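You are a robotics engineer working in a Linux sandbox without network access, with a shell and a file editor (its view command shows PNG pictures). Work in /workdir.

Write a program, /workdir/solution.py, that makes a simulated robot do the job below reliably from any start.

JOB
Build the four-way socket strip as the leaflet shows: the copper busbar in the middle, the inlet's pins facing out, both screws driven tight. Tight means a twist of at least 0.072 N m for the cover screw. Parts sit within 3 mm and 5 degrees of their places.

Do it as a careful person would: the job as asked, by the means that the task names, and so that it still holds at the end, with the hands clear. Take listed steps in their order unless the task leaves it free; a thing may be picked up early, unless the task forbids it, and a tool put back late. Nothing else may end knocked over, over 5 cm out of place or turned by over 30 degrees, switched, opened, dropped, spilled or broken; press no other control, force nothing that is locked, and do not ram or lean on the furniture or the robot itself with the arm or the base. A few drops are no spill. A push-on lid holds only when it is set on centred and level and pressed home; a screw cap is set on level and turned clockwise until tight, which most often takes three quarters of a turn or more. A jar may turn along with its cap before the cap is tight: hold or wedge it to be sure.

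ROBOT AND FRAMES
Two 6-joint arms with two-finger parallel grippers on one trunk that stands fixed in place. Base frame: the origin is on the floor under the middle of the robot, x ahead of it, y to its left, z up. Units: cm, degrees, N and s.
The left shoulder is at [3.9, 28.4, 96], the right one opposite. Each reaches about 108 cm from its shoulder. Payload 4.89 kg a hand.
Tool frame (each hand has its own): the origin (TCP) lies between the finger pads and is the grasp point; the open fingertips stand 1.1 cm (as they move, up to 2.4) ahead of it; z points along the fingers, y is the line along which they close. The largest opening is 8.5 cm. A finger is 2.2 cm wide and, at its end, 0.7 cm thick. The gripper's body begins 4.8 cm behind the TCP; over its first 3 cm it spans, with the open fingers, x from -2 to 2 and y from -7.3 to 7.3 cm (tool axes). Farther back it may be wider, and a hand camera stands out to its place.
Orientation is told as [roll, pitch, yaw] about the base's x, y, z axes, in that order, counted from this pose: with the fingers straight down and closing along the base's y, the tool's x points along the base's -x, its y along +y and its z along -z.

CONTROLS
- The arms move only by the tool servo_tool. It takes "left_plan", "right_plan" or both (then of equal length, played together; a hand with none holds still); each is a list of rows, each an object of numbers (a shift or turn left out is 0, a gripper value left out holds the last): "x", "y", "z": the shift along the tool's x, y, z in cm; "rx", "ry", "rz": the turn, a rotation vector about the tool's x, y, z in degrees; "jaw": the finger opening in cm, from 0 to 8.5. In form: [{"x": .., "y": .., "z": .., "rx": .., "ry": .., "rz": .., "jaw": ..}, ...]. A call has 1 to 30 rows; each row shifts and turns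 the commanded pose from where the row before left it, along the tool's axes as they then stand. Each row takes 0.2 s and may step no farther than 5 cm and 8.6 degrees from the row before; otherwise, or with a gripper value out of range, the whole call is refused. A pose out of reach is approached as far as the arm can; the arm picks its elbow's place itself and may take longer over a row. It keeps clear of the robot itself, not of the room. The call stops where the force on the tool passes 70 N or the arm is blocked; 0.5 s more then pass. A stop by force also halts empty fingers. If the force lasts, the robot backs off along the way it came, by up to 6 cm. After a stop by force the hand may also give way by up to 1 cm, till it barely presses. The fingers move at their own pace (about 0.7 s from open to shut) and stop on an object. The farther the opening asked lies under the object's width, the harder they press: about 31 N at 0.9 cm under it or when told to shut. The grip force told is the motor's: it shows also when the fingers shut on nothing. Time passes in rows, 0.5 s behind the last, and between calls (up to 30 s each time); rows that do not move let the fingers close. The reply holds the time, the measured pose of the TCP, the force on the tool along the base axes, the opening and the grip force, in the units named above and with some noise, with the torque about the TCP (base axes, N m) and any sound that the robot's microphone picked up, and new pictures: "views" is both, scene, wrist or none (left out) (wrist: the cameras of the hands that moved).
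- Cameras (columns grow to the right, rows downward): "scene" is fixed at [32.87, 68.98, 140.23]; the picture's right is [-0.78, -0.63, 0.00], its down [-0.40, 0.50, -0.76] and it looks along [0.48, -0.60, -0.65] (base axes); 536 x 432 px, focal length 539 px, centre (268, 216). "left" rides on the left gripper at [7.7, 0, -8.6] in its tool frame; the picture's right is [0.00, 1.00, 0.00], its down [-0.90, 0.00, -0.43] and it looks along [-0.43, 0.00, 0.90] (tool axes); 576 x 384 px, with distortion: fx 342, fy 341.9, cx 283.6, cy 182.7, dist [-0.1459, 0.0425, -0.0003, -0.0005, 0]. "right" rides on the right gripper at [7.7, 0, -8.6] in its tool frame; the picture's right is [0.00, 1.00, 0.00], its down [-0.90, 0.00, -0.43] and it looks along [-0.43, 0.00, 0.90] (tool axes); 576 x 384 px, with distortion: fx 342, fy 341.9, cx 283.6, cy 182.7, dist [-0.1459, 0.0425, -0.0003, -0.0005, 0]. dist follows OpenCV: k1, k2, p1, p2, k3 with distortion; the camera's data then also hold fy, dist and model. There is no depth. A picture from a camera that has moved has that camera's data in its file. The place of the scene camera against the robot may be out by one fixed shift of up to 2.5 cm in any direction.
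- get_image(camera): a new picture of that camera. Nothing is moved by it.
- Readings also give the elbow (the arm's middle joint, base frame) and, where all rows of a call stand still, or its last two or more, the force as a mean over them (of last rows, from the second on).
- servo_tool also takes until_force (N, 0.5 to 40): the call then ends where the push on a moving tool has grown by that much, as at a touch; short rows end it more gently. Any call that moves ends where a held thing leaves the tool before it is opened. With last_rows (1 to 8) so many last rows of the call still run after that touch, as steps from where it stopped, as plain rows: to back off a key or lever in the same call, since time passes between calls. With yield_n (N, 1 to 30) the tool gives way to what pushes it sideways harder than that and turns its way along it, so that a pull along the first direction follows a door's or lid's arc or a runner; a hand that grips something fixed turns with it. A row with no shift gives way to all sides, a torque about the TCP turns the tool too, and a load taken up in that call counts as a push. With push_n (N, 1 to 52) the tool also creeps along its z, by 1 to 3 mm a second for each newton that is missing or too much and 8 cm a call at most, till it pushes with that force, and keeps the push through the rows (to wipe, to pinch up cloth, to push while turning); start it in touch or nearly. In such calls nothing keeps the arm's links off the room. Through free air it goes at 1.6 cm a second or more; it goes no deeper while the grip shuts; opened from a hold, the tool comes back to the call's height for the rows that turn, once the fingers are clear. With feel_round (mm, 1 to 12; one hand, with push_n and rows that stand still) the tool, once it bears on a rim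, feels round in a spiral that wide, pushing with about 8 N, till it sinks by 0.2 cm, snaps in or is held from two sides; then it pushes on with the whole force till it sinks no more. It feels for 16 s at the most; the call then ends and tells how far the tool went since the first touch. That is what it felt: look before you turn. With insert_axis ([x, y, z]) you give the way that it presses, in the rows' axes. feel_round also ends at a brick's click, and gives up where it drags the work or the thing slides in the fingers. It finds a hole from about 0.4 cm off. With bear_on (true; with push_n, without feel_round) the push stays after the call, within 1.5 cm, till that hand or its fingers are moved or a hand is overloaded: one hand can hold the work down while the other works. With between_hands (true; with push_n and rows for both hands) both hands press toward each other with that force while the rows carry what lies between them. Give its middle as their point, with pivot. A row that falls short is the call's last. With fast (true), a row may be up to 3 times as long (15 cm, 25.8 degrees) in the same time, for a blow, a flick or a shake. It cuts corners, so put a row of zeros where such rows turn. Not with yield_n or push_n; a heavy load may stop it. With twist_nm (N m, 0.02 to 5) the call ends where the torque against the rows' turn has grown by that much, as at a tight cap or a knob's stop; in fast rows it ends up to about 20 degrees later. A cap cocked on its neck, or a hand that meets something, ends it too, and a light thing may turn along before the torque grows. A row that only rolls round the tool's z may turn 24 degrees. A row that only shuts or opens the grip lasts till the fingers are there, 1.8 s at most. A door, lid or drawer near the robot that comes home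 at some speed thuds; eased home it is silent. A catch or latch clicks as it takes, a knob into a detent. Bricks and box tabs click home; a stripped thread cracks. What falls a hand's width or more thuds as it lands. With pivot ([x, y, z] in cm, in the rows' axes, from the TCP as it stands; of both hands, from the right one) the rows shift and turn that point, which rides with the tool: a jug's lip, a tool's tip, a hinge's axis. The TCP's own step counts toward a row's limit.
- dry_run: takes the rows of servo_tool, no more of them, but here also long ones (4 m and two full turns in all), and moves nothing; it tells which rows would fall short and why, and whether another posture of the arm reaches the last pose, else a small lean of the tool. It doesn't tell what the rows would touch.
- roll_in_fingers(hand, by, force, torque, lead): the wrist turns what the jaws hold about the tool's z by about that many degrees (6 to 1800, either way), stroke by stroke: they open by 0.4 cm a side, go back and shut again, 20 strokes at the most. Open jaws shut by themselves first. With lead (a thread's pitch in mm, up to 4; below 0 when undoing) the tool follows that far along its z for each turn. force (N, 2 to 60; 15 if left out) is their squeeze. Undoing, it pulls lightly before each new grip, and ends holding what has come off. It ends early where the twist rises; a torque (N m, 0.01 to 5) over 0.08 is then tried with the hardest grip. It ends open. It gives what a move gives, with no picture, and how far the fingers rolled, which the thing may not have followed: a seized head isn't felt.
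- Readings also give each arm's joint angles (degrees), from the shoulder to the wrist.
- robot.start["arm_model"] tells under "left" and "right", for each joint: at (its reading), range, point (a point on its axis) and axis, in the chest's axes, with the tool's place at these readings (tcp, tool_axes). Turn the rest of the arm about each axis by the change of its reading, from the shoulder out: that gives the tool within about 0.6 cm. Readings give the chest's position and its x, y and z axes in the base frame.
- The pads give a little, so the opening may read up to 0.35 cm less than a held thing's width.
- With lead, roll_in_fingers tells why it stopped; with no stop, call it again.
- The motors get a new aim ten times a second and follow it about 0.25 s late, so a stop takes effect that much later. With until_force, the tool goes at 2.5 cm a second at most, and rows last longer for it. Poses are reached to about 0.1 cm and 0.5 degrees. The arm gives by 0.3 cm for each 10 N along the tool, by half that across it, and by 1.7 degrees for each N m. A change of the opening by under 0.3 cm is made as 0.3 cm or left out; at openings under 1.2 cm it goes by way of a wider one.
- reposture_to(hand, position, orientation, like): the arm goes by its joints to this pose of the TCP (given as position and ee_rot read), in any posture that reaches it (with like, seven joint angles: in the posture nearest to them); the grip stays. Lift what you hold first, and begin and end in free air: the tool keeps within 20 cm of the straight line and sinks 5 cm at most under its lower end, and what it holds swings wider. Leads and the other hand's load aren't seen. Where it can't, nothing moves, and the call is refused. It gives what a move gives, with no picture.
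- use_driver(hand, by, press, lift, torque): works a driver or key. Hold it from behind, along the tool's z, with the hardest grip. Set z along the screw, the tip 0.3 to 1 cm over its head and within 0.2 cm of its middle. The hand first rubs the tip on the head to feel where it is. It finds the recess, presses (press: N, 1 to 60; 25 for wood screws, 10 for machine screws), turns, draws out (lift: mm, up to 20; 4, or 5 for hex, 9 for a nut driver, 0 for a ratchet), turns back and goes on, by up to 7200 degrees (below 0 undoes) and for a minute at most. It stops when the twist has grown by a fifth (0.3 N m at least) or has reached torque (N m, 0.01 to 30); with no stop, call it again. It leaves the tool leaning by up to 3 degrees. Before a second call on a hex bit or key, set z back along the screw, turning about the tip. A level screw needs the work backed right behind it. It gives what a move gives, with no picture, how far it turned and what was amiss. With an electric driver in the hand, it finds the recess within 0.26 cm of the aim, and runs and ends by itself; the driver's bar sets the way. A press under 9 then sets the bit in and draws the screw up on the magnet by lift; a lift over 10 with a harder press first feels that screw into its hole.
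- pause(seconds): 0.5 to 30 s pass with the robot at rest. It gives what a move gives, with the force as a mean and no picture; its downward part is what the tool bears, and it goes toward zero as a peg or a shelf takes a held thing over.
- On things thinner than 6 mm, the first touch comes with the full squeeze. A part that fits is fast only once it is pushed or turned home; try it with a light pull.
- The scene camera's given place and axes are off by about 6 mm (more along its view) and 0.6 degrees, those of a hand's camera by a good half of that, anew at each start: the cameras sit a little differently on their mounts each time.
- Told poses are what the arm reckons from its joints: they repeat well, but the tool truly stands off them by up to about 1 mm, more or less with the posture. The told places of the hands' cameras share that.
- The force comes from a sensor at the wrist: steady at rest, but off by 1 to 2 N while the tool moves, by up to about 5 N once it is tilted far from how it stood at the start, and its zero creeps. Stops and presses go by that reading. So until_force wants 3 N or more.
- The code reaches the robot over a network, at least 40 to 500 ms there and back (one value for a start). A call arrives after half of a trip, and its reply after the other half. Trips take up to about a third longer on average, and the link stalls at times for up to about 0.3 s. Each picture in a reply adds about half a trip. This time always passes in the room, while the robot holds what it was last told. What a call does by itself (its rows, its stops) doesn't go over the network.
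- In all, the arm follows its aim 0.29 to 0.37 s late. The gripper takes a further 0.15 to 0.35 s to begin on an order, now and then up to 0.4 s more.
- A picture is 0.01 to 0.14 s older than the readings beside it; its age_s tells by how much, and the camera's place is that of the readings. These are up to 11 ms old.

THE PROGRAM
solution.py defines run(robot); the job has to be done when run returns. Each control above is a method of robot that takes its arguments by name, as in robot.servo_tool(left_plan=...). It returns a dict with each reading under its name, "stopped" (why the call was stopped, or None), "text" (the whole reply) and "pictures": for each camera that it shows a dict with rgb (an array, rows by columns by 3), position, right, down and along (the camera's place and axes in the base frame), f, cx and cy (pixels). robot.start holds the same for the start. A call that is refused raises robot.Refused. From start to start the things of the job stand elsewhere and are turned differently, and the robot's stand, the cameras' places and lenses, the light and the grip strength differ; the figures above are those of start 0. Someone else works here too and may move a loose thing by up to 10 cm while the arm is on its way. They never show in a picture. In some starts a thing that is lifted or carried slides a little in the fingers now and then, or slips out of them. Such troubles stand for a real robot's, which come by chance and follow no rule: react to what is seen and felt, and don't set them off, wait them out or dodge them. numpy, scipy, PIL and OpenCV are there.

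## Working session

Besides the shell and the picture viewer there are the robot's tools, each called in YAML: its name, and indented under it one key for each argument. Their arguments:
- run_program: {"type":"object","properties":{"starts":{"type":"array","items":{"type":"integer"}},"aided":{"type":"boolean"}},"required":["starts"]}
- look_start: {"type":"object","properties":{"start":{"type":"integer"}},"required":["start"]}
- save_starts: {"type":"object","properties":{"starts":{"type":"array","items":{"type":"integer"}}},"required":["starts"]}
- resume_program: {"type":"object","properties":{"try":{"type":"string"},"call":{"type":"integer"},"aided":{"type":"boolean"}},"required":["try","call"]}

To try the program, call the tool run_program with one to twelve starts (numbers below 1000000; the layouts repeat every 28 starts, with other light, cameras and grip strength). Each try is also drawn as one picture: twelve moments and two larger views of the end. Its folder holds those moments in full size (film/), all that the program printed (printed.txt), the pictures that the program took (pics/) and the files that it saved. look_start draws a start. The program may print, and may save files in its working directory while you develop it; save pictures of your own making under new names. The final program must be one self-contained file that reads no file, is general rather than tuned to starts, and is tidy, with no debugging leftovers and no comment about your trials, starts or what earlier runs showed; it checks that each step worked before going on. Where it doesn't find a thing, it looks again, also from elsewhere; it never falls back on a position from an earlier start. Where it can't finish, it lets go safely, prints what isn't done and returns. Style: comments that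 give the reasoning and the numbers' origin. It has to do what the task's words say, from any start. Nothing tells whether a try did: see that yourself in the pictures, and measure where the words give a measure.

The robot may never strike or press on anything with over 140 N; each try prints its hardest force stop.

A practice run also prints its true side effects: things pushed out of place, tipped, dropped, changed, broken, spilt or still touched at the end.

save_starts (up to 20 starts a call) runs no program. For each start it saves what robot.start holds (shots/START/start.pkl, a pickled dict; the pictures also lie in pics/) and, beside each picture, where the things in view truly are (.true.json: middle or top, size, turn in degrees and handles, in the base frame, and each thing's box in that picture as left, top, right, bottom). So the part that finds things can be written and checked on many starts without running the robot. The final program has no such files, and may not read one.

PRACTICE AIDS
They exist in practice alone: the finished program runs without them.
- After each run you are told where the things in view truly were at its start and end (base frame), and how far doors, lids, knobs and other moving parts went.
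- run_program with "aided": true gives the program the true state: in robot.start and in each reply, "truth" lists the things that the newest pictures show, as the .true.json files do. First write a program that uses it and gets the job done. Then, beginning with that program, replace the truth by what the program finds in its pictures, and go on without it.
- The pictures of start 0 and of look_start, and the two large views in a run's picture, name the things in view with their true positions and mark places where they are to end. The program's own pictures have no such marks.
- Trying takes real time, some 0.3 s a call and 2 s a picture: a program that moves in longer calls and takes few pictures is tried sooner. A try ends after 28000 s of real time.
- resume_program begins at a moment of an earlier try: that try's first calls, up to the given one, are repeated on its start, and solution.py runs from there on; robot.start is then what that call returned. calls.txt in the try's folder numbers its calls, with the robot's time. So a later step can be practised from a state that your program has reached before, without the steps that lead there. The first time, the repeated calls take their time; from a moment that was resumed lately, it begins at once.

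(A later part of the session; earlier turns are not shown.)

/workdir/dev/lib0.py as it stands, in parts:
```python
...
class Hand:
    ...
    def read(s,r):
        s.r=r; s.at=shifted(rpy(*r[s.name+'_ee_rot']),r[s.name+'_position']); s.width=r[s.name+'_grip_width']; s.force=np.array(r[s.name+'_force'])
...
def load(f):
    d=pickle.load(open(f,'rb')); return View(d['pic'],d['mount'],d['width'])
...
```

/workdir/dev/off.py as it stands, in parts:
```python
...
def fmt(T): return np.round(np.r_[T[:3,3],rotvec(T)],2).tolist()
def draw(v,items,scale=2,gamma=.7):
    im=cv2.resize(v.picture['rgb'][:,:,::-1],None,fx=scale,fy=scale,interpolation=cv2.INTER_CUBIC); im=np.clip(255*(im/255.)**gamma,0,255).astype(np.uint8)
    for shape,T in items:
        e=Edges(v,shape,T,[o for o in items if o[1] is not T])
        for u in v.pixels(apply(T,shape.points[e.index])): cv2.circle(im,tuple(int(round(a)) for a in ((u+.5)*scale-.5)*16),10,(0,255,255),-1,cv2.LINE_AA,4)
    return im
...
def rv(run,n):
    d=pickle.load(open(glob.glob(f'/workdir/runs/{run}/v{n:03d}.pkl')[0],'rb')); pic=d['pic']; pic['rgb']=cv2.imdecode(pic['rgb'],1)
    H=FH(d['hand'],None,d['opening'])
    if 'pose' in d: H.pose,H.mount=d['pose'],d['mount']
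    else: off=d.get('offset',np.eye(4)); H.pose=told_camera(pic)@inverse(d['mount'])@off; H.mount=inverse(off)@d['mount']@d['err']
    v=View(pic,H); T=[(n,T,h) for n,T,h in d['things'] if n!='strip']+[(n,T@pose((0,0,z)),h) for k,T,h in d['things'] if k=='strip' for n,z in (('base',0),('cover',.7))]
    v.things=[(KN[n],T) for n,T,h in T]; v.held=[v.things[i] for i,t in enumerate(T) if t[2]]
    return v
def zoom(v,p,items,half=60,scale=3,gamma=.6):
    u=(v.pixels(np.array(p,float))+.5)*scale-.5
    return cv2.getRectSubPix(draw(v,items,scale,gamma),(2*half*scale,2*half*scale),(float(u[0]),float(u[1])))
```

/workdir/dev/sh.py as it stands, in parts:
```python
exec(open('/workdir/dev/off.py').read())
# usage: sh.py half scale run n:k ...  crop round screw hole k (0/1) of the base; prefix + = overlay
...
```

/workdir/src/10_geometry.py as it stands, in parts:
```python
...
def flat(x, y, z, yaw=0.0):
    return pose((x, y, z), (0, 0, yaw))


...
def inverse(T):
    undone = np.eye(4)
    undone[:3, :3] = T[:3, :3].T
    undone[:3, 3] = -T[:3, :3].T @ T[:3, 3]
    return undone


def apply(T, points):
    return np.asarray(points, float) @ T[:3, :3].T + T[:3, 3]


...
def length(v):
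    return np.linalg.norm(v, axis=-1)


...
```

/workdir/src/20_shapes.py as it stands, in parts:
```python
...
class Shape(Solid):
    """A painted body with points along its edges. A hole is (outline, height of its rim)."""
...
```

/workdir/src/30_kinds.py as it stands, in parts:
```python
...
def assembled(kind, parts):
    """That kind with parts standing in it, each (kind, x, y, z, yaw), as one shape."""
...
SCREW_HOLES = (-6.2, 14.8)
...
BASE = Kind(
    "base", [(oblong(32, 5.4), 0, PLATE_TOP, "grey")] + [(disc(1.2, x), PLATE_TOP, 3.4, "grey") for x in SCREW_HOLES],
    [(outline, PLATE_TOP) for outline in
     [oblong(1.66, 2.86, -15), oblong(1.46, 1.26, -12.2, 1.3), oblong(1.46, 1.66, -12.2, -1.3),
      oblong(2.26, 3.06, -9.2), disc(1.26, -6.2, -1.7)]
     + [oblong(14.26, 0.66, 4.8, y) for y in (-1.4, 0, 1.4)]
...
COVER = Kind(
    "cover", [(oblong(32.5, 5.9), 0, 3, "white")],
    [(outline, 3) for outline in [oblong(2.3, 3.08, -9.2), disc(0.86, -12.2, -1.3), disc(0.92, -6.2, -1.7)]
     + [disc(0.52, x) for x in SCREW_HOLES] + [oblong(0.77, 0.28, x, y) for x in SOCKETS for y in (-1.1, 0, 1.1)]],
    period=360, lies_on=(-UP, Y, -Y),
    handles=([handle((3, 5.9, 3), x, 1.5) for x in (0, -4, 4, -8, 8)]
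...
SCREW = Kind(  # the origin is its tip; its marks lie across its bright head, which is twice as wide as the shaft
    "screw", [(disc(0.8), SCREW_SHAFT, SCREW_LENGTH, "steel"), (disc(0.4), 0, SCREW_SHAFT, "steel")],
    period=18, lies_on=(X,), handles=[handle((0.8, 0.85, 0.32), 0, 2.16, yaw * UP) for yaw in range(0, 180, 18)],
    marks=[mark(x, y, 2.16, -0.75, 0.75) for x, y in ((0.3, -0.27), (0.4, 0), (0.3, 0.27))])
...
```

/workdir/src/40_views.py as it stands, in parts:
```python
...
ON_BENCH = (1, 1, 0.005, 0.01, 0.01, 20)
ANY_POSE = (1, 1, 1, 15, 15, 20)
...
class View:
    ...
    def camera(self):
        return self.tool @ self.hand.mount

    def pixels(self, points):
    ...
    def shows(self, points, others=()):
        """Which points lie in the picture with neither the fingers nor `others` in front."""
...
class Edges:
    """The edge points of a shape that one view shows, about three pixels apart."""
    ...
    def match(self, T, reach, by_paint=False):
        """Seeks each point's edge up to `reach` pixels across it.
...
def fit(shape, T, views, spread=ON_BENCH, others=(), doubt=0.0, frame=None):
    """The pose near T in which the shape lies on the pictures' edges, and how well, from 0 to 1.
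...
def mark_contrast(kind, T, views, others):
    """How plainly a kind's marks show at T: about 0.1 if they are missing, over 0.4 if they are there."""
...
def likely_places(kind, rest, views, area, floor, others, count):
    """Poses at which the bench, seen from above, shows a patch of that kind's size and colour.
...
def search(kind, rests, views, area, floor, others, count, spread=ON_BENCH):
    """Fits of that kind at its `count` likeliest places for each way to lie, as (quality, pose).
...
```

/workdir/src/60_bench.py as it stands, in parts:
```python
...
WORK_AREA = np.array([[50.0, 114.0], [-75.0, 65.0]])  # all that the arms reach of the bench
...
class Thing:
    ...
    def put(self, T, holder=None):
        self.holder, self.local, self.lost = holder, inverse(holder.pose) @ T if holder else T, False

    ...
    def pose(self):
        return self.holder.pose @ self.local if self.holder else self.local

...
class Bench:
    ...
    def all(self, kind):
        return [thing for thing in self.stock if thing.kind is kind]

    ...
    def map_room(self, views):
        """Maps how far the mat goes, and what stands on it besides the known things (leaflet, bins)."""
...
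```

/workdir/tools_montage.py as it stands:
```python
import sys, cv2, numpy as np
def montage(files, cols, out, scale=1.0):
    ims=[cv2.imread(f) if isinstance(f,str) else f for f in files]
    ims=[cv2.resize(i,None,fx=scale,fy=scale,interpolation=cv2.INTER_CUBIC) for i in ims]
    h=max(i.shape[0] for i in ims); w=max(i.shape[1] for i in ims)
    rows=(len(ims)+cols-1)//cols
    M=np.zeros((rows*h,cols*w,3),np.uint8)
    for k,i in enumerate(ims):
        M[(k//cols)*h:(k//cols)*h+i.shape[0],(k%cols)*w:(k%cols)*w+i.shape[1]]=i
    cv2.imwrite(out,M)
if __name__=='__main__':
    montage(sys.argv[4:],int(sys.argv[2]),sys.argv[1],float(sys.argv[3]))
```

View /workdir/tmp/b.png

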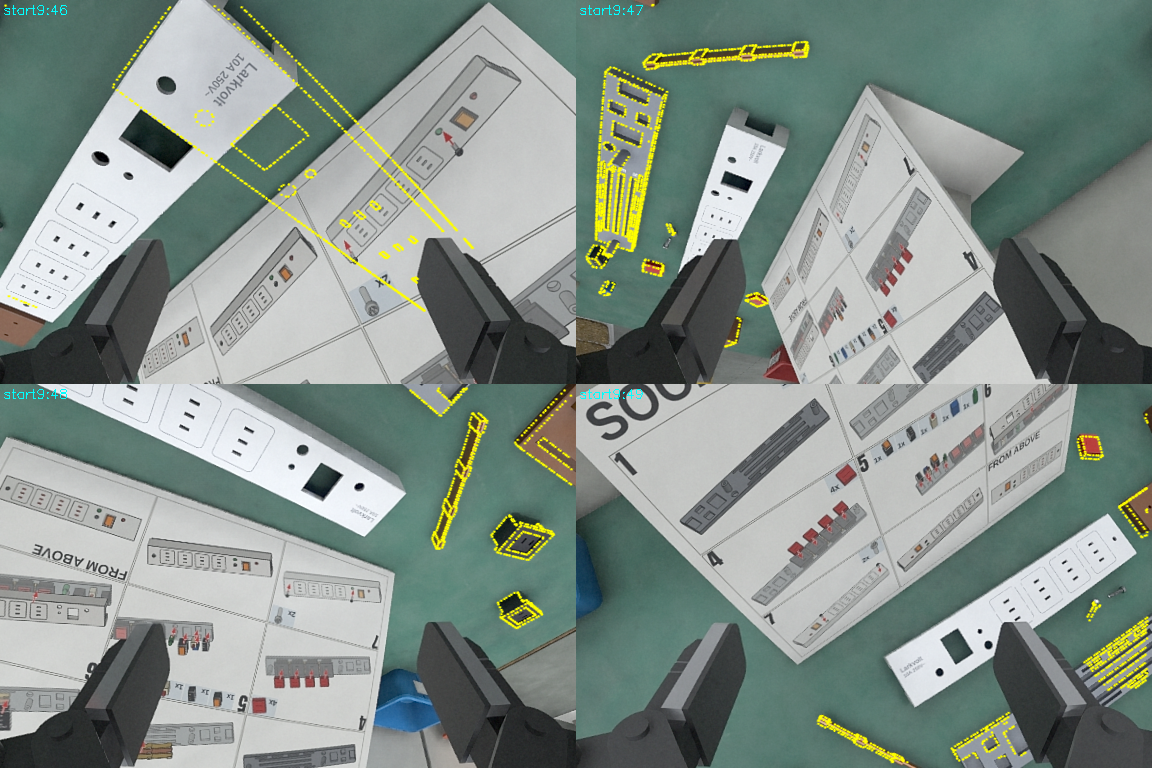

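View /workdir/tmp/a.png

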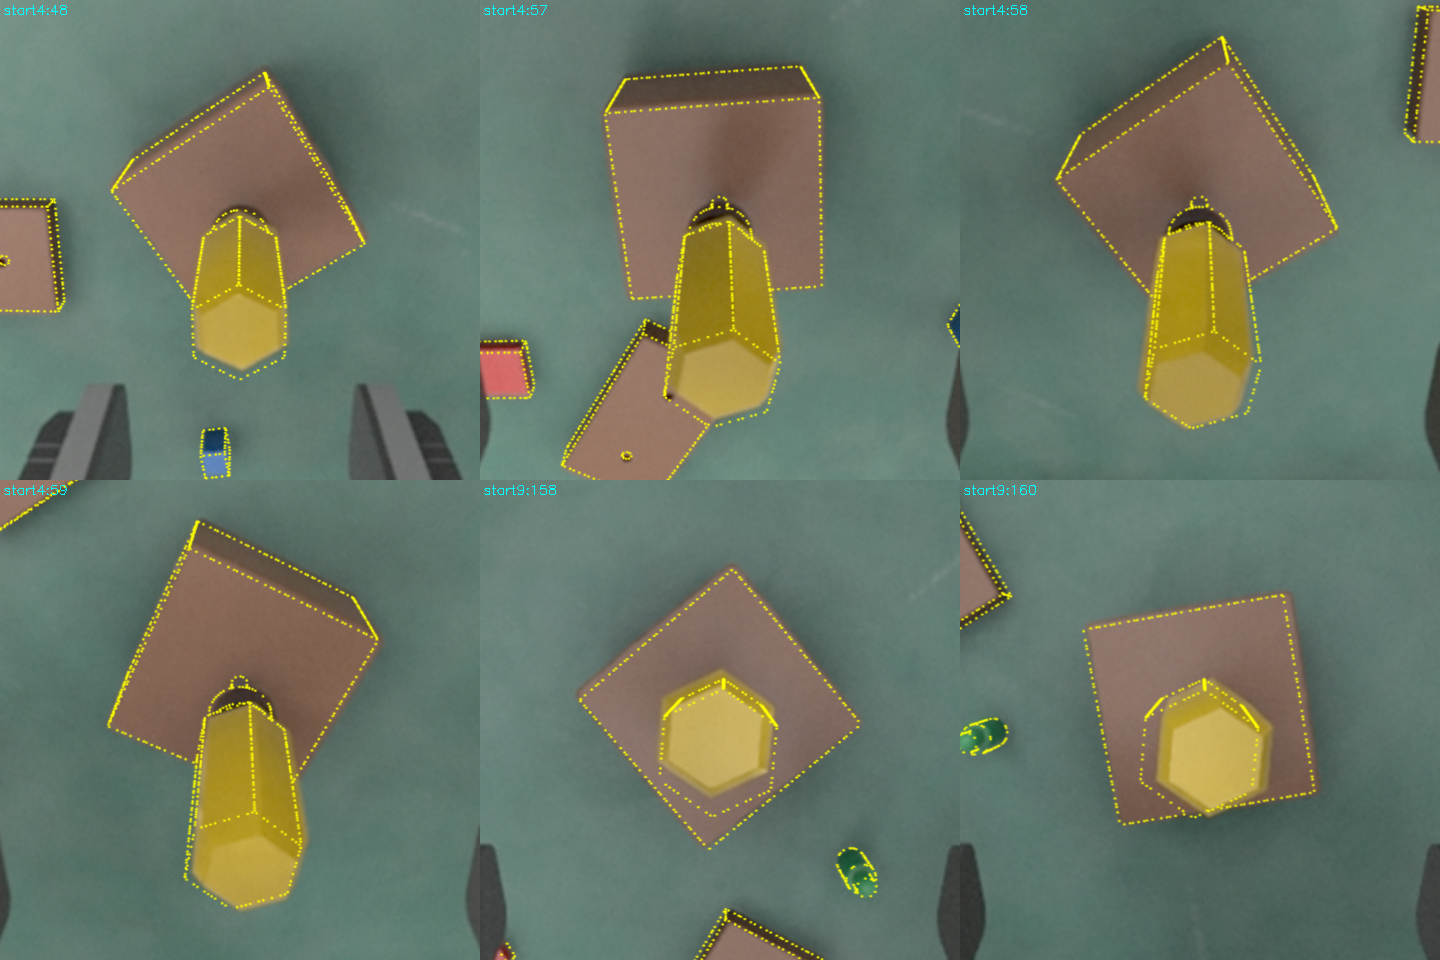

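```bash
cd /workdir && export OMP_NUM_THREADS=1 OPENBLAS_NUM_THREADS=1 && cat >> dev/off.py <<'EOF'
def run_views(run,ns,cal=None):
    """views of a run with the mounts as they were after calibration"""
    st=pickle.load(open(sorted(glob.glob(f'/workdir/runs/{run}/state*.pkl'))[0],'rb')); vs=[rv(run,n) for n in ns]
    for v in vs: v.hand.mount=st['hands'][v.hand.name=='right'][0]
    return vs
EOF
cat > /tmp/x.py <<'EOF'
exec(open('/workdir/dev/off.py').read())
vs=run_views('023_start9',range(1,21))
print([ (k.name,fmt(T)) for k,T in vs[10].things if k in (COVER,SCREW)])
b=Bench(); b.map_room(vs[:8])
for k,T in vs[10].things: next(t for t in b.all(k) if t.lost).put(T)
b.map_room(vs[:8])
oth=[(k,T) for k,T in vs[10].things if k is BASE]
for V in (vs[:8],vs):
    print([fmt(p) for p in likely_places(COVER,COVER.rests[0],V,WORK_AREA,b.floor,oth,6)])
    for q,T in search(COVER,COVER.rests[:1],V,WORK_AREA,b.floor,oth,6): print(round(q,2),fmt(T))
EOF
python3 /tmp/x.py
```

```text
[('cover', [86.87, -6.81, 74.0, -0.0, -0.0, -89.9])]
[[87.0, -7.0, 74.0, 0.0, 0.0, 90.93], [96.5, 2.5, 74.0, 0.0, 0.0, 90.93], [112.5, -22.0, 74.0, 0.0, 0.0, 178.14], [109.5, 16.5, 74.0, 0.0, 0.0, 1.86], [108.5, -9.0, 74.0, 0.0, 0.0, 92.78], [103.5, 5.0, 74.0, 0.0, 0.0, 63.09]]
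0.59 [87.22, -7.01, 74.0, -0.0, 0.0, 89.97]
0.72 [87.23, -7.01, 74.0, -0.0, -0.0, -90.02]
0.19 [97.15, 1.85, 74.0, 0.0, 0.0, 88.42]
0.18 [97.22, 2.11, 74.0, -0.0, -0.0, -91.47]
0.27 [111.9, -22.58, 74.0, -0.0, 0.0, 172.67]
0.28 [111.93, -22.58, 74.0, 0.0, 0.0, -7.29]
0.11 [109.28, 16.54, 74.0, -0.0, 0.0, 0.53]
0.11 [109.36, 16.52, 74.0, -0.0, -0.0, -179.42]
0.15 [109.01, -8.88, 74.0, -0.0, -0.0, 91.55]
0.16 [108.76, -8.75, 74.0, 0.0, -0.0, -86.25]
0.18 [103.42, 5.15, 74.0, 0.0, -0.0, 64.4]
0.18 [103.16, 5.16, 74.0, -0.0, -0.0, -115.45]
[[87.0, -7.0, 74.0, 0.0, 0.0, 89.07], [97.5, -8.0, 74.0, 0.0, 0.0, 94.64], [112.5, -22.0, 74.0, 0.0, 0.0, 178.14], [110.0, 16.5, 74.0, 0.0, 0.0, 1.86], [108.5, -9.0, 74.0, 0.0, 0.0, 92.78], [100.5, 6.5, 74.0, 0.0, 0.0, 0.0]]
0.22 [87.31, -6.87, 74.0, 0.0, -0.0, 89.72]
0.27 [87.3, -6.99, 74.0, 0.0, 0.0, -90.27]
0.15 [96.61, -7.68, 74.0, 0.0, -0.0, 90.31]
0.15 [96.64, -7.7, 74.0, -0.0, 0.0, -89.6]
0.27 [113.64, -22.81, 74.0, 0.0, -0.0, 172.74]
0.27 [113.41, -22.78, 74.0, 0.0, 0.0, -7.3]
0.15 [110.89, 16.38, 74.0, -0.0, 0.0, 1.75]
0.14 [110.9, 16.43, 74.0, -0.0, 0.0, -178.4]
0.15 [109.01, -8.88, 74.0, -0.0, -0.0, 91.55]
0.16 [108.76, -8.75, 74.0, 0.0, -0.0, -86.25]
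0.29 [100.5, 6.12, 74.0, 0.0, -0.0, -0.79]
0.27 [100.51, 6.19, 74.0, -0.0, -0.0, 179.46]
```

```bash
cd /workdir && export OMP_NUM_THREADS=1 OPENBLAS_NUM_THREADS=1 && cat > /tmp/x.py <<'EOF'
exec(open('/workdir/dev/off.py').read())
vs=run_views('023_start9',range(1,21))
oth=[(k,T) for k,T in vs[10].things if k is BASE]
T=flat(87.25,-7,74,-90); ims=[]
for i,v in enumerate(vs):
    if v.shows(apply(T,[.5*UP]),oth)[0]:
        q=fit(COVER,T,[v],ON_BENCH,oth,0.8)[1]; d=length(v.camera[:3,3]-T[:3,3])
        print(i+1,round(d),round(q,2),round(v.shows(apply(T,COVER.hull),oth).mean(),2))
        ims.append((d,draw(v,[(COVER,T)],1)))
ims=[m for d,m in sorted(ims,key=lambda a:a[0])[:4]]
cv2.imwrite('tmp/a.png',np.vstack([np.hstack(ims[:2]),np.hstack(ims[2:])]))
EOF
python3 /tmp/x.py
```

```text
1 66 0.99 0.0
3 43 0.98 0.88
5 64 0.98 0.0
6 53 0.97 0.75
7 42 0.97 1.0
8 55 0.96 0.5
9 28 0.94 0.25
10 35 0.95 0.75
11 32 0.97 0.38
12 28 0.98 0.0
13 26 0.93 0.5
15 25 0.97 0.0
16 31 0.89 0.88
17 28 0.91 0.38
18 25 0.95 0.0
19 24 0.79 0.5
```

View /workdir/tmp/a.png

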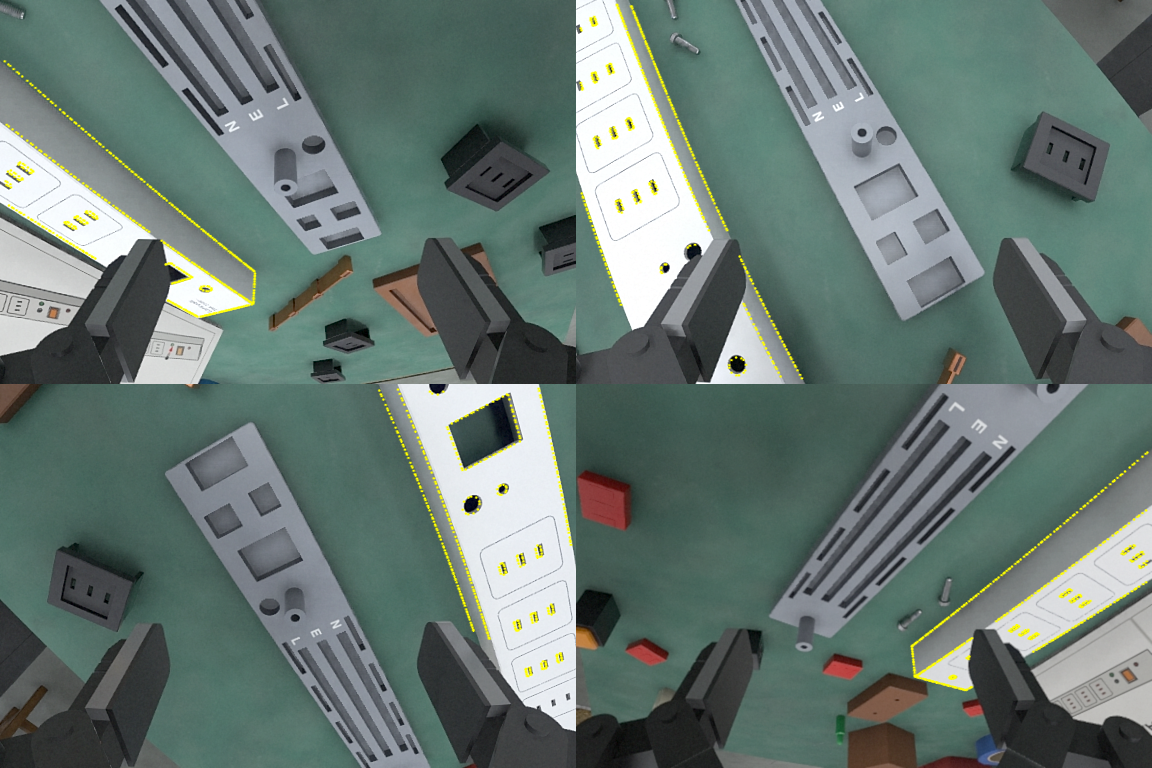

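```bash
cd /workdir && export OMP_NUM_THREADS=1 OPENBLAS_NUM_THREADS=1 && cat > /tmp/x.py <<'EOF'
exec(open('/workdir/dev/off.py').read())
S=assembled(BASE,((COVER,0,0,.7,0),)); ims=[]
for n in (45,46,47,31,32,33):
    v=rv('023_start4',n); T=[T for k,T in v.things if k is BASE][0]; oth=[(k,t) for k,t in v.things if k not in (BASE,COVER)]
    T2,q=fit(S,T,[v],ON_BENCH,oth); e=Edges(v,S,T2,oth); pts,rate,miss,sure=e.match(T2,2)
    found=sure/(1+(miss/np.maximum(.9,.045*length(rate)))**4)
    print(n,round(q,2),len(pts),'outline',e.outline.mean().round(2),'found',found[e.outline].mean().round(2),found[~e.outline].mean().round(2),'paint',e.painted[e.outline].mean().round(2))
    im=draw(v,[],1,1)
    for u,f,p,o in zip(v.pixels(pts),found,e.painted,e.outline): cv2.circle(im,tuple(map(int,u)),1,(0,0,255) if f<.5 else (255,0,0) if o and p<.5 else (0,255,0),-1)
    ims.append(im)
cv2.imwrite('tmp/a.png',np.vstack([np.hstack(ims[:2]),np.hstack(ims[2:4])]))
EOF
python3 /tmp/x.py
```

```text
45 0.66 620 outline 0.47 found 0.76 0.51 paint 0.99
46 0.43 451 outline 0.56 found 0.39 0.56 paint 0.98
47 0.24 341 outline 0.66 found 0.17 0.57 paint 0.82
31 0.99 628 outline 0.61 found 1.0 0.99 paint 0.99
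32 0.79 970 outline 0.55 found 0.77 0.95 paint 0.94
33 0.74 978 outline 0.56 found 0.72 0.96 paint 0.8
```

View /workdir/tmp/a.png

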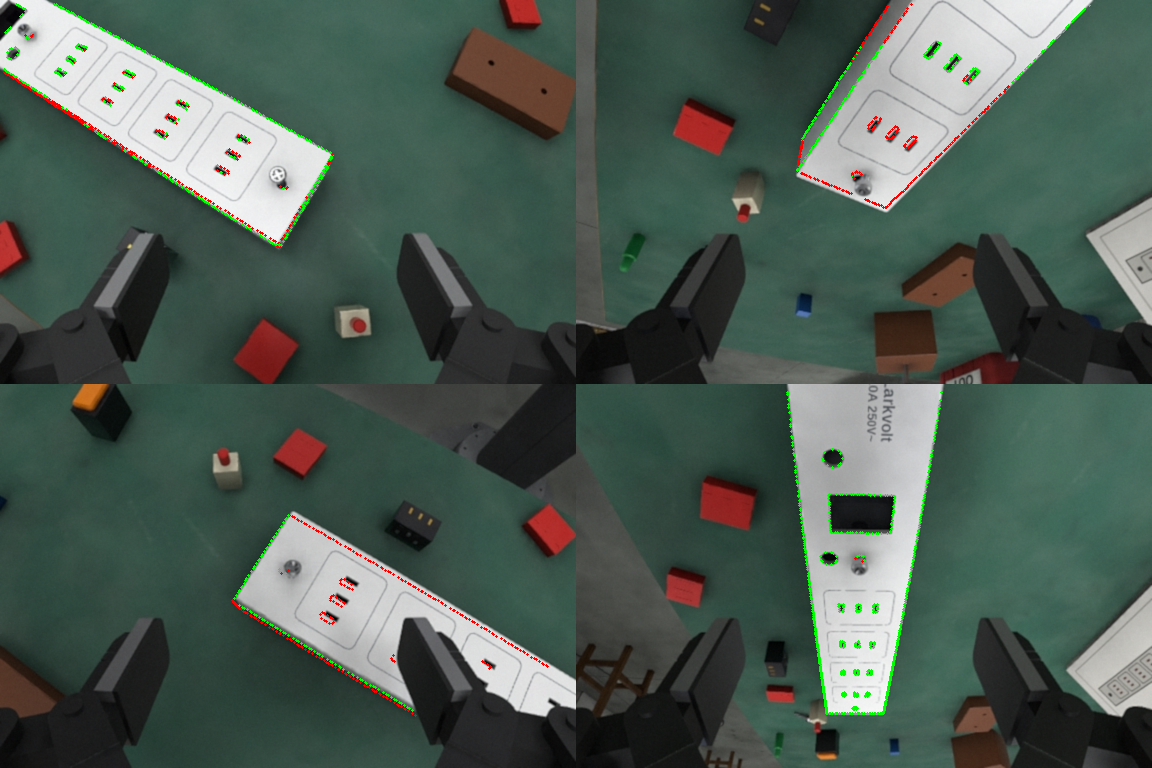

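```bash
cd /workdir && export OMP_NUM_THREADS=1 OPENBLAS_NUM_THREADS=1 && cat > /tmp/x.py <<'EOF'
exec(open('/workdir/dev/off.py').read())
for run,groups in (('023_start4',[(23,24,25),(28,),(29,),(31,32,33),(36,),(37,),(42,),(43,),(45,46,47),(49,),(52,),(54,)]),('023_start9',[(114,115,116),(146,147,148),(150,),(153,),(155,)])):
  for ns in groups:
    vs=[rv(run,n) for n in ns]; v=vs[0]; T=[T for k,T in v.things if k is COVER][0]; oth=[(k,t) for k,t in v.things if k not in (BASE,COVER)]
    T2,q=max((fit(COVER,T,vs,ANY_POSE,oth,d) for d in (0,.7)),key=lambda f:f[1]); D=inverse(T)@T2
    print(run,ns,round(q,2),fmt(D),'ends dz',np.round(apply(D,[(-16,0,0),(16,0,0)])[:,2],2))
EOF
python3 /tmp/x.py; grep -n "" runs/023_start4/calls.txt | sed -n 158,168p | cut -c1-200
```

```text
023_start4 (23, 24, 25) 0.96 [0.04, -0.01, -0.05, -0.05, -0.05, -0.11] ends dz [-0.07 -0.04]
023_start4 (28,) 0.98 [0.01, 0.03, 0.01, -0.05, -0.1, 0.03] ends dz [-0.02  0.03]
023_start4 (29,) 0.95 [0.05, -0.01, -0.0, -0.04, -0.07, -0.01] ends dz [-0.02  0.02]
023_start4 (31, 32, 33) 0.84 [-0.03, 0.01, -0.04, -0.25, -0.13, -0.03] ends dz [-0.08 -0.01]
023_start4 (36,) 0.93 [-0.02, -0.01, 0.06, 0.1, 0.25, -0.03] ends dz [ 0.13 -0.01]
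023_start4 (37,) 0.92 [-0.0, 0.03, 0.03, 0.25, 0.11, -0.04] ends dz [ 0.06 -0.  ]
023_start4 (42,) 0.97 [-0.04, -0.02, 0.05, -0.37, 0.23, 0.03] ends dz [ 0.12 -0.01]
023_start4 (43,) 0.97 [-0.03, -0.12, 0.12, -0.41, 0.37, 0.29] ends dz [0.22 0.01]
023_start4 (45, 46, 47) 0.83 [0.02, -0.09, 0.13, 0.22, -1.26, -0.25] ends dz [-0.22  0.49]
023_start4 (49,) 0.97 [0.01, -0.12, 0.13, -0.13, -1.28, -0.21] ends dz [-0.23  0.49]
023_start4 (52,) 0.96 [0.03, -0.18, -0.02, -0.35, -0.1, 0.39] ends dz [-0.04  0.01]
023_start4 (54,) 0.93 [-0.02, 0.09, 0.01, 0.24, 0.26, -0.06] ends dz [ 0.08 -0.06]
023_start9 (114, 115, 116) 0.89 [-0.05, -0.0, -0.03, 0.26, -0.08, 0.11] ends dz [-0.05 -0.  ]
023_start9 (146, 147, 148) 0.85 [-0.02, 0.05, -0.05, 0.2, -0.12, -0.22] ends dz [-0.08 -0.02]
023_start9 (150,) 0.96 [-0.01, -0.02, -0.04, -0.28, 0.0, -0.05] ends dz [-0.04 -0.04]
023_start9 (153,) 0.97 [0.02, -0.06, -0.04, -0.21, -0.06, 0.16] ends dz [-0.05 -0.02]
023_start9 (155,) 0.95 [0.02, -0.23, -0.08, 0.31, -0.31, -0.89] ends dz [-0.17  0.  ]
158:158 445.2 s servo_tool
159:159 447.5 s servo_tool
160:160 449.4 s servo_tool
161:161 451.5 s servo_tool
162:162 453.5 s servo_tool
163:163 455.8 s servo_tool
164:164 460.1 s servo_tool
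165:165 461.1 s servo_tool
166:166 463.3 s servo_tool
167:167 466.1 s servo_tool
168:168 471.1 s servo_tool
```

```bash
cd /workdir && export OMP_NUM_THREADS=1 OPENBLAS_NUM_THREADS=1 && cat > /tmp/x.py <<'EOF'
exec(open('/workdir/dev/off.py').read())
ims=[]
for run,ns,k in (('023_start4',(31,32,33),0),('023_start9',(114,115,116),0),('023_start9',(146,147,148),1),('023_start4',(45,46,47),1),('023_start4',(23,24,25),0)):
    vs=[rv(run,n) for n in ns]; v=vs[0]; C=[T for kk,T in v.things if kk is COVER][0]
    if ns[0]!=23: C=fit(COVER,C,vs,ANY_POSE,[],0)[0]
    oth=[(COVER,C)]; res=[]
    for z in np.arange(1.4,3.3,.2):
        T=C@pose((SCREW_HOLES[k],0,z-.7)); T2,q=fit(SCREW,T,vs,(.05,.05,.1,2,2,.01),oth,0); res.append((q,z,T2))
    q,z,T2=max(res,key=lambda r:r[0]); print(run,ns,[round(r[0],2) for r in res],fmt(pose((0,0,.7))@inverse(C)@T2))
    ims.append(np.hstack([zoom(v,apply(T2,(0,0,1.8)),it,25,5,1) for v in vs for it in ([],[(SCREW,T2),(Shape(COVER.prisms),C)])]))
cv2.imwrite('tmp/a.png',np.vstack(ims[:4]))
EOF
python3 /tmp/x.py
```

```text
023_start4 (31, 32, 33) [0.51, 0.43, 0.57, 0.45, 0.5, 0.37, 0.3, 0.32, 0.25, 0.25] [-6.2, -0.01, 1.83, 0.96, 0.14, -0.0]
023_start9 (114, 115, 116) [0.59, 0.45, 0.58, 0.51, 0.5, 0.49, 0.38, 0.39, 0.35, 0.31] [-6.23, 0.0, 1.41, 0.07, -2.11, -0.01]
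023_start9 (146, 147, 148) [0.56, 0.67, 0.67, 0.6, 0.55, 0.47, 0.43, 0.39, 0.33, 0.33] [14.8, 0.01, 1.7, -0.39, 0.27, 0.0]
023_start4 (45, 46, 47) [0.42, 0.48, 0.47, 0.39, 0.33, 0.36, 0.32, 0.28, 0.24, 0.28] [14.81, 0.02, 1.59, -1.61, 0.85, 0.02]
023_start4 (23, 24, 25) [0.34, 0.19, 0.18, 0.16, 0.15, 0.13, 0.15, 0.18, 0.21, 0.26] [-6.21, -0.03, 1.38, 2.38, -0.64, -0.02]
```

View /workdir/tmp/a.png

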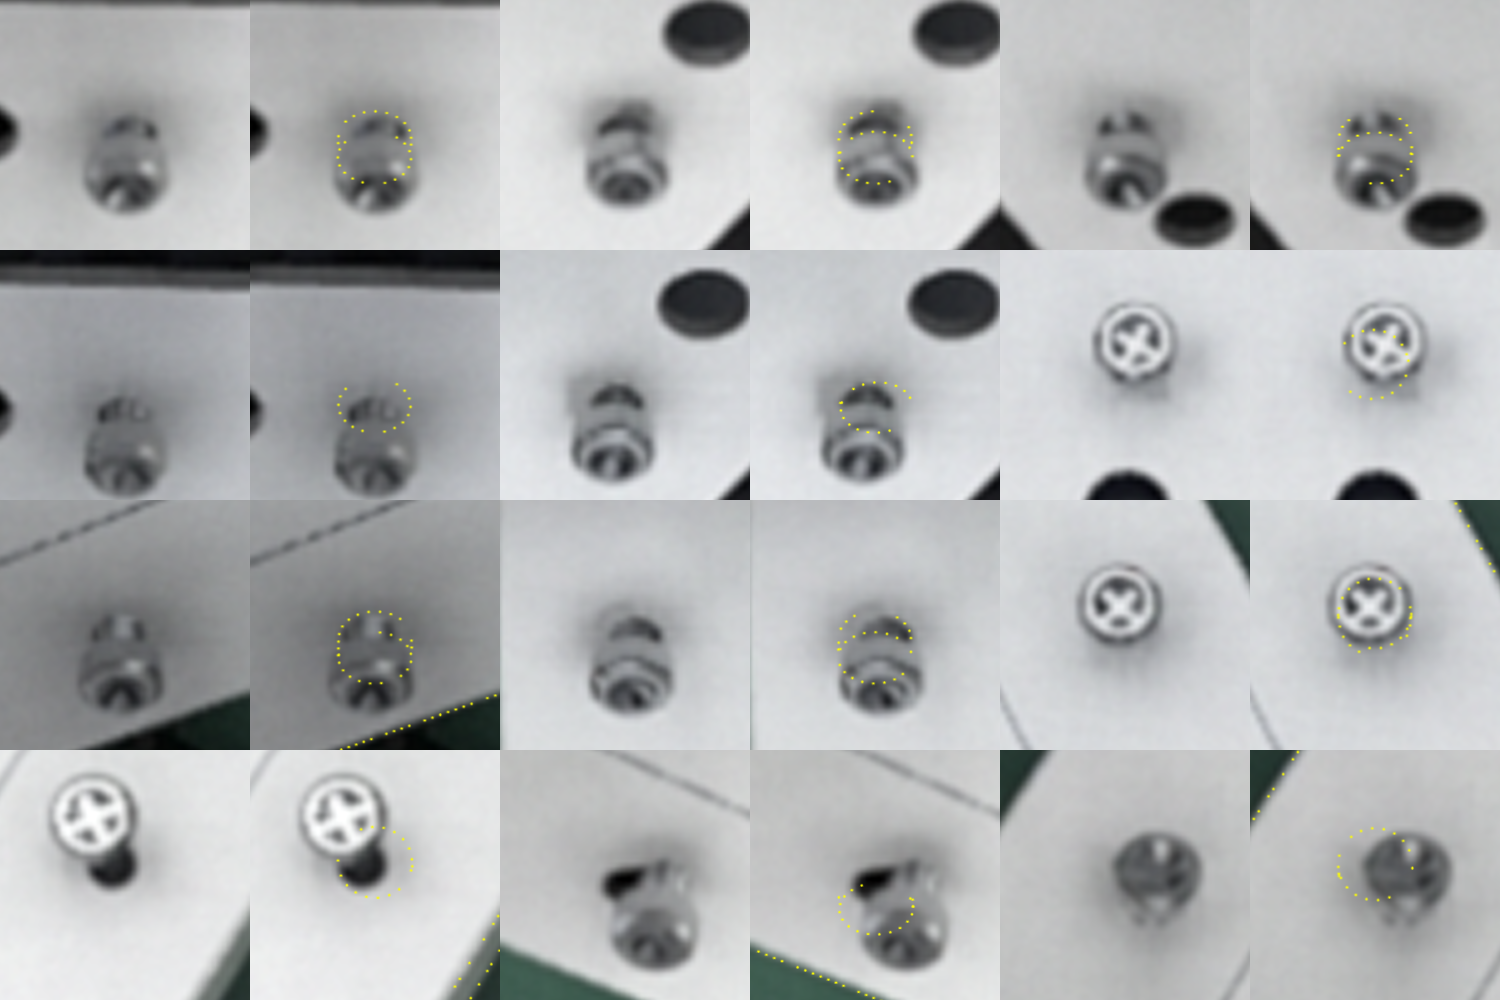

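```bash
cd /workdir && export OMP_NUM_THREADS=1 OPENBLAS_NUM_THREADS=1 && cat > /tmp/x.py <<'EOF'
exec(open('/workdir/dev/off.py').read())
def head_of(C,k,views):
    grid=np.stack(np.meshgrid(np.arange(-.9,.95,.05),np.arange(-.9,.95,.05),np.arange(3.1,5.3,.05),indexing='ij'),-1).reshape(-1,3)+(SCREW_HOLES[k],0,0)
    pts=apply(C,grid); score=0
    for v in views:
        mid=apply(C,(SCREW_HOLES[k],0,3.9)); r=.44*v.picture['f']/length(v.camera[:3,3]-mid)
        g=np.log(v.image.mean(2)+8); ring=np.linspace(0,2*np.pi,24,endpoint=False); ring=np.c_[np.cos(ring),np.sin(ring)]
        u=v.pixels(pts)
        def at(rad): return cv2.remap(g,(u[:,None]+rad*ring).astype(np.float32).reshape(-1,37*24,2),None,cv2.INTER_LINEAR).reshape(-1,24)
        score=score+np.sqrt(np.clip(at(r+1.5)-at(r-1.5),0,.3)/.3).mean(1)/len(views)
    b=np.argmax(score); return grid[b]+(-SCREW_HOLES[k],0,.7),score[b]
for run,ns,k in (('023_start4',(31,32,33),0),('023_start9',(114,115,116),0),('023_start9',(146,147,148),1),('023_start4',(45,46,47),1),('023_start4',(23,24,25),0),('023_start4',(31,32,33),1),('023_start9',(68,69,70),0)):
    vs=[rv(run,n) for n in ns]; v=vs[0]; C=[T for kk,T in v.things if kk is COVER][0]
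    C=fit(COVER,C,vs,ANY_POSE if ns[0]==45 else ON_BENCH,[],0)[0]
    print(run,ns,[round(float(mark_contrast(SCREW,C@pose((SCREW_HOLES[k],0,z-.7)),vs,[(COVER,C)])),2) for z in np.arange(1.8,3.1,.2)],head_of(C,k,vs))
EOF
python3 /tmp/x.py
```

```text
023_start4 (31, 32, 33) [0.81, 0.53, 0.52, 0.69, 1.1, 0.83, 0.37] (array([ 0.  , -0.05,  4.1 ]), np.float32(0.89460564))
023_start9 (114, 115, 116) [0.69, 0.57, 0.61, 0.62, 0.76, 0.75, 0.32] (array([0.  , 0.  , 4.15]), np.float32(0.8409561))
023_start9 (146, 147, 148) [0.6, 0.52, 0.63, 0.59, 0.71, 0.59, 0.29] (array([-0.05,  0.  ,  4.1 ]), np.float32(0.8088675))
023_start4 (45, 46, 47) [0.63, 0.49, 0.47, 0.53, 0.72, 0.85, 0.75] (array([-0.3 ,  0.1 ,  4.25]), np.float32(0.746131))
023_start4 (23, 24, 25) [0.5, 0.95, 1.11, 0.96, 0.69, 0.39, 0.14] (array([ 0.  , -0.6 ,  5.85]), np.float32(0.5640702))
023_start4 (31, 32, 33) [0.16, 0.04, 0.04, 0.06, 0.05, 0.05, 0.06] (array([ 0.7 , -0.7 ,  4.25]), np.float32(0.18373221))
023_start9 (68, 69, 70) [0.55, 1.03, 0.9, 0.74, 0.57, 0.48, 0.43] (array([-0.3 , -0.8 ,  5.95]), np.float32(0.44980165))
```

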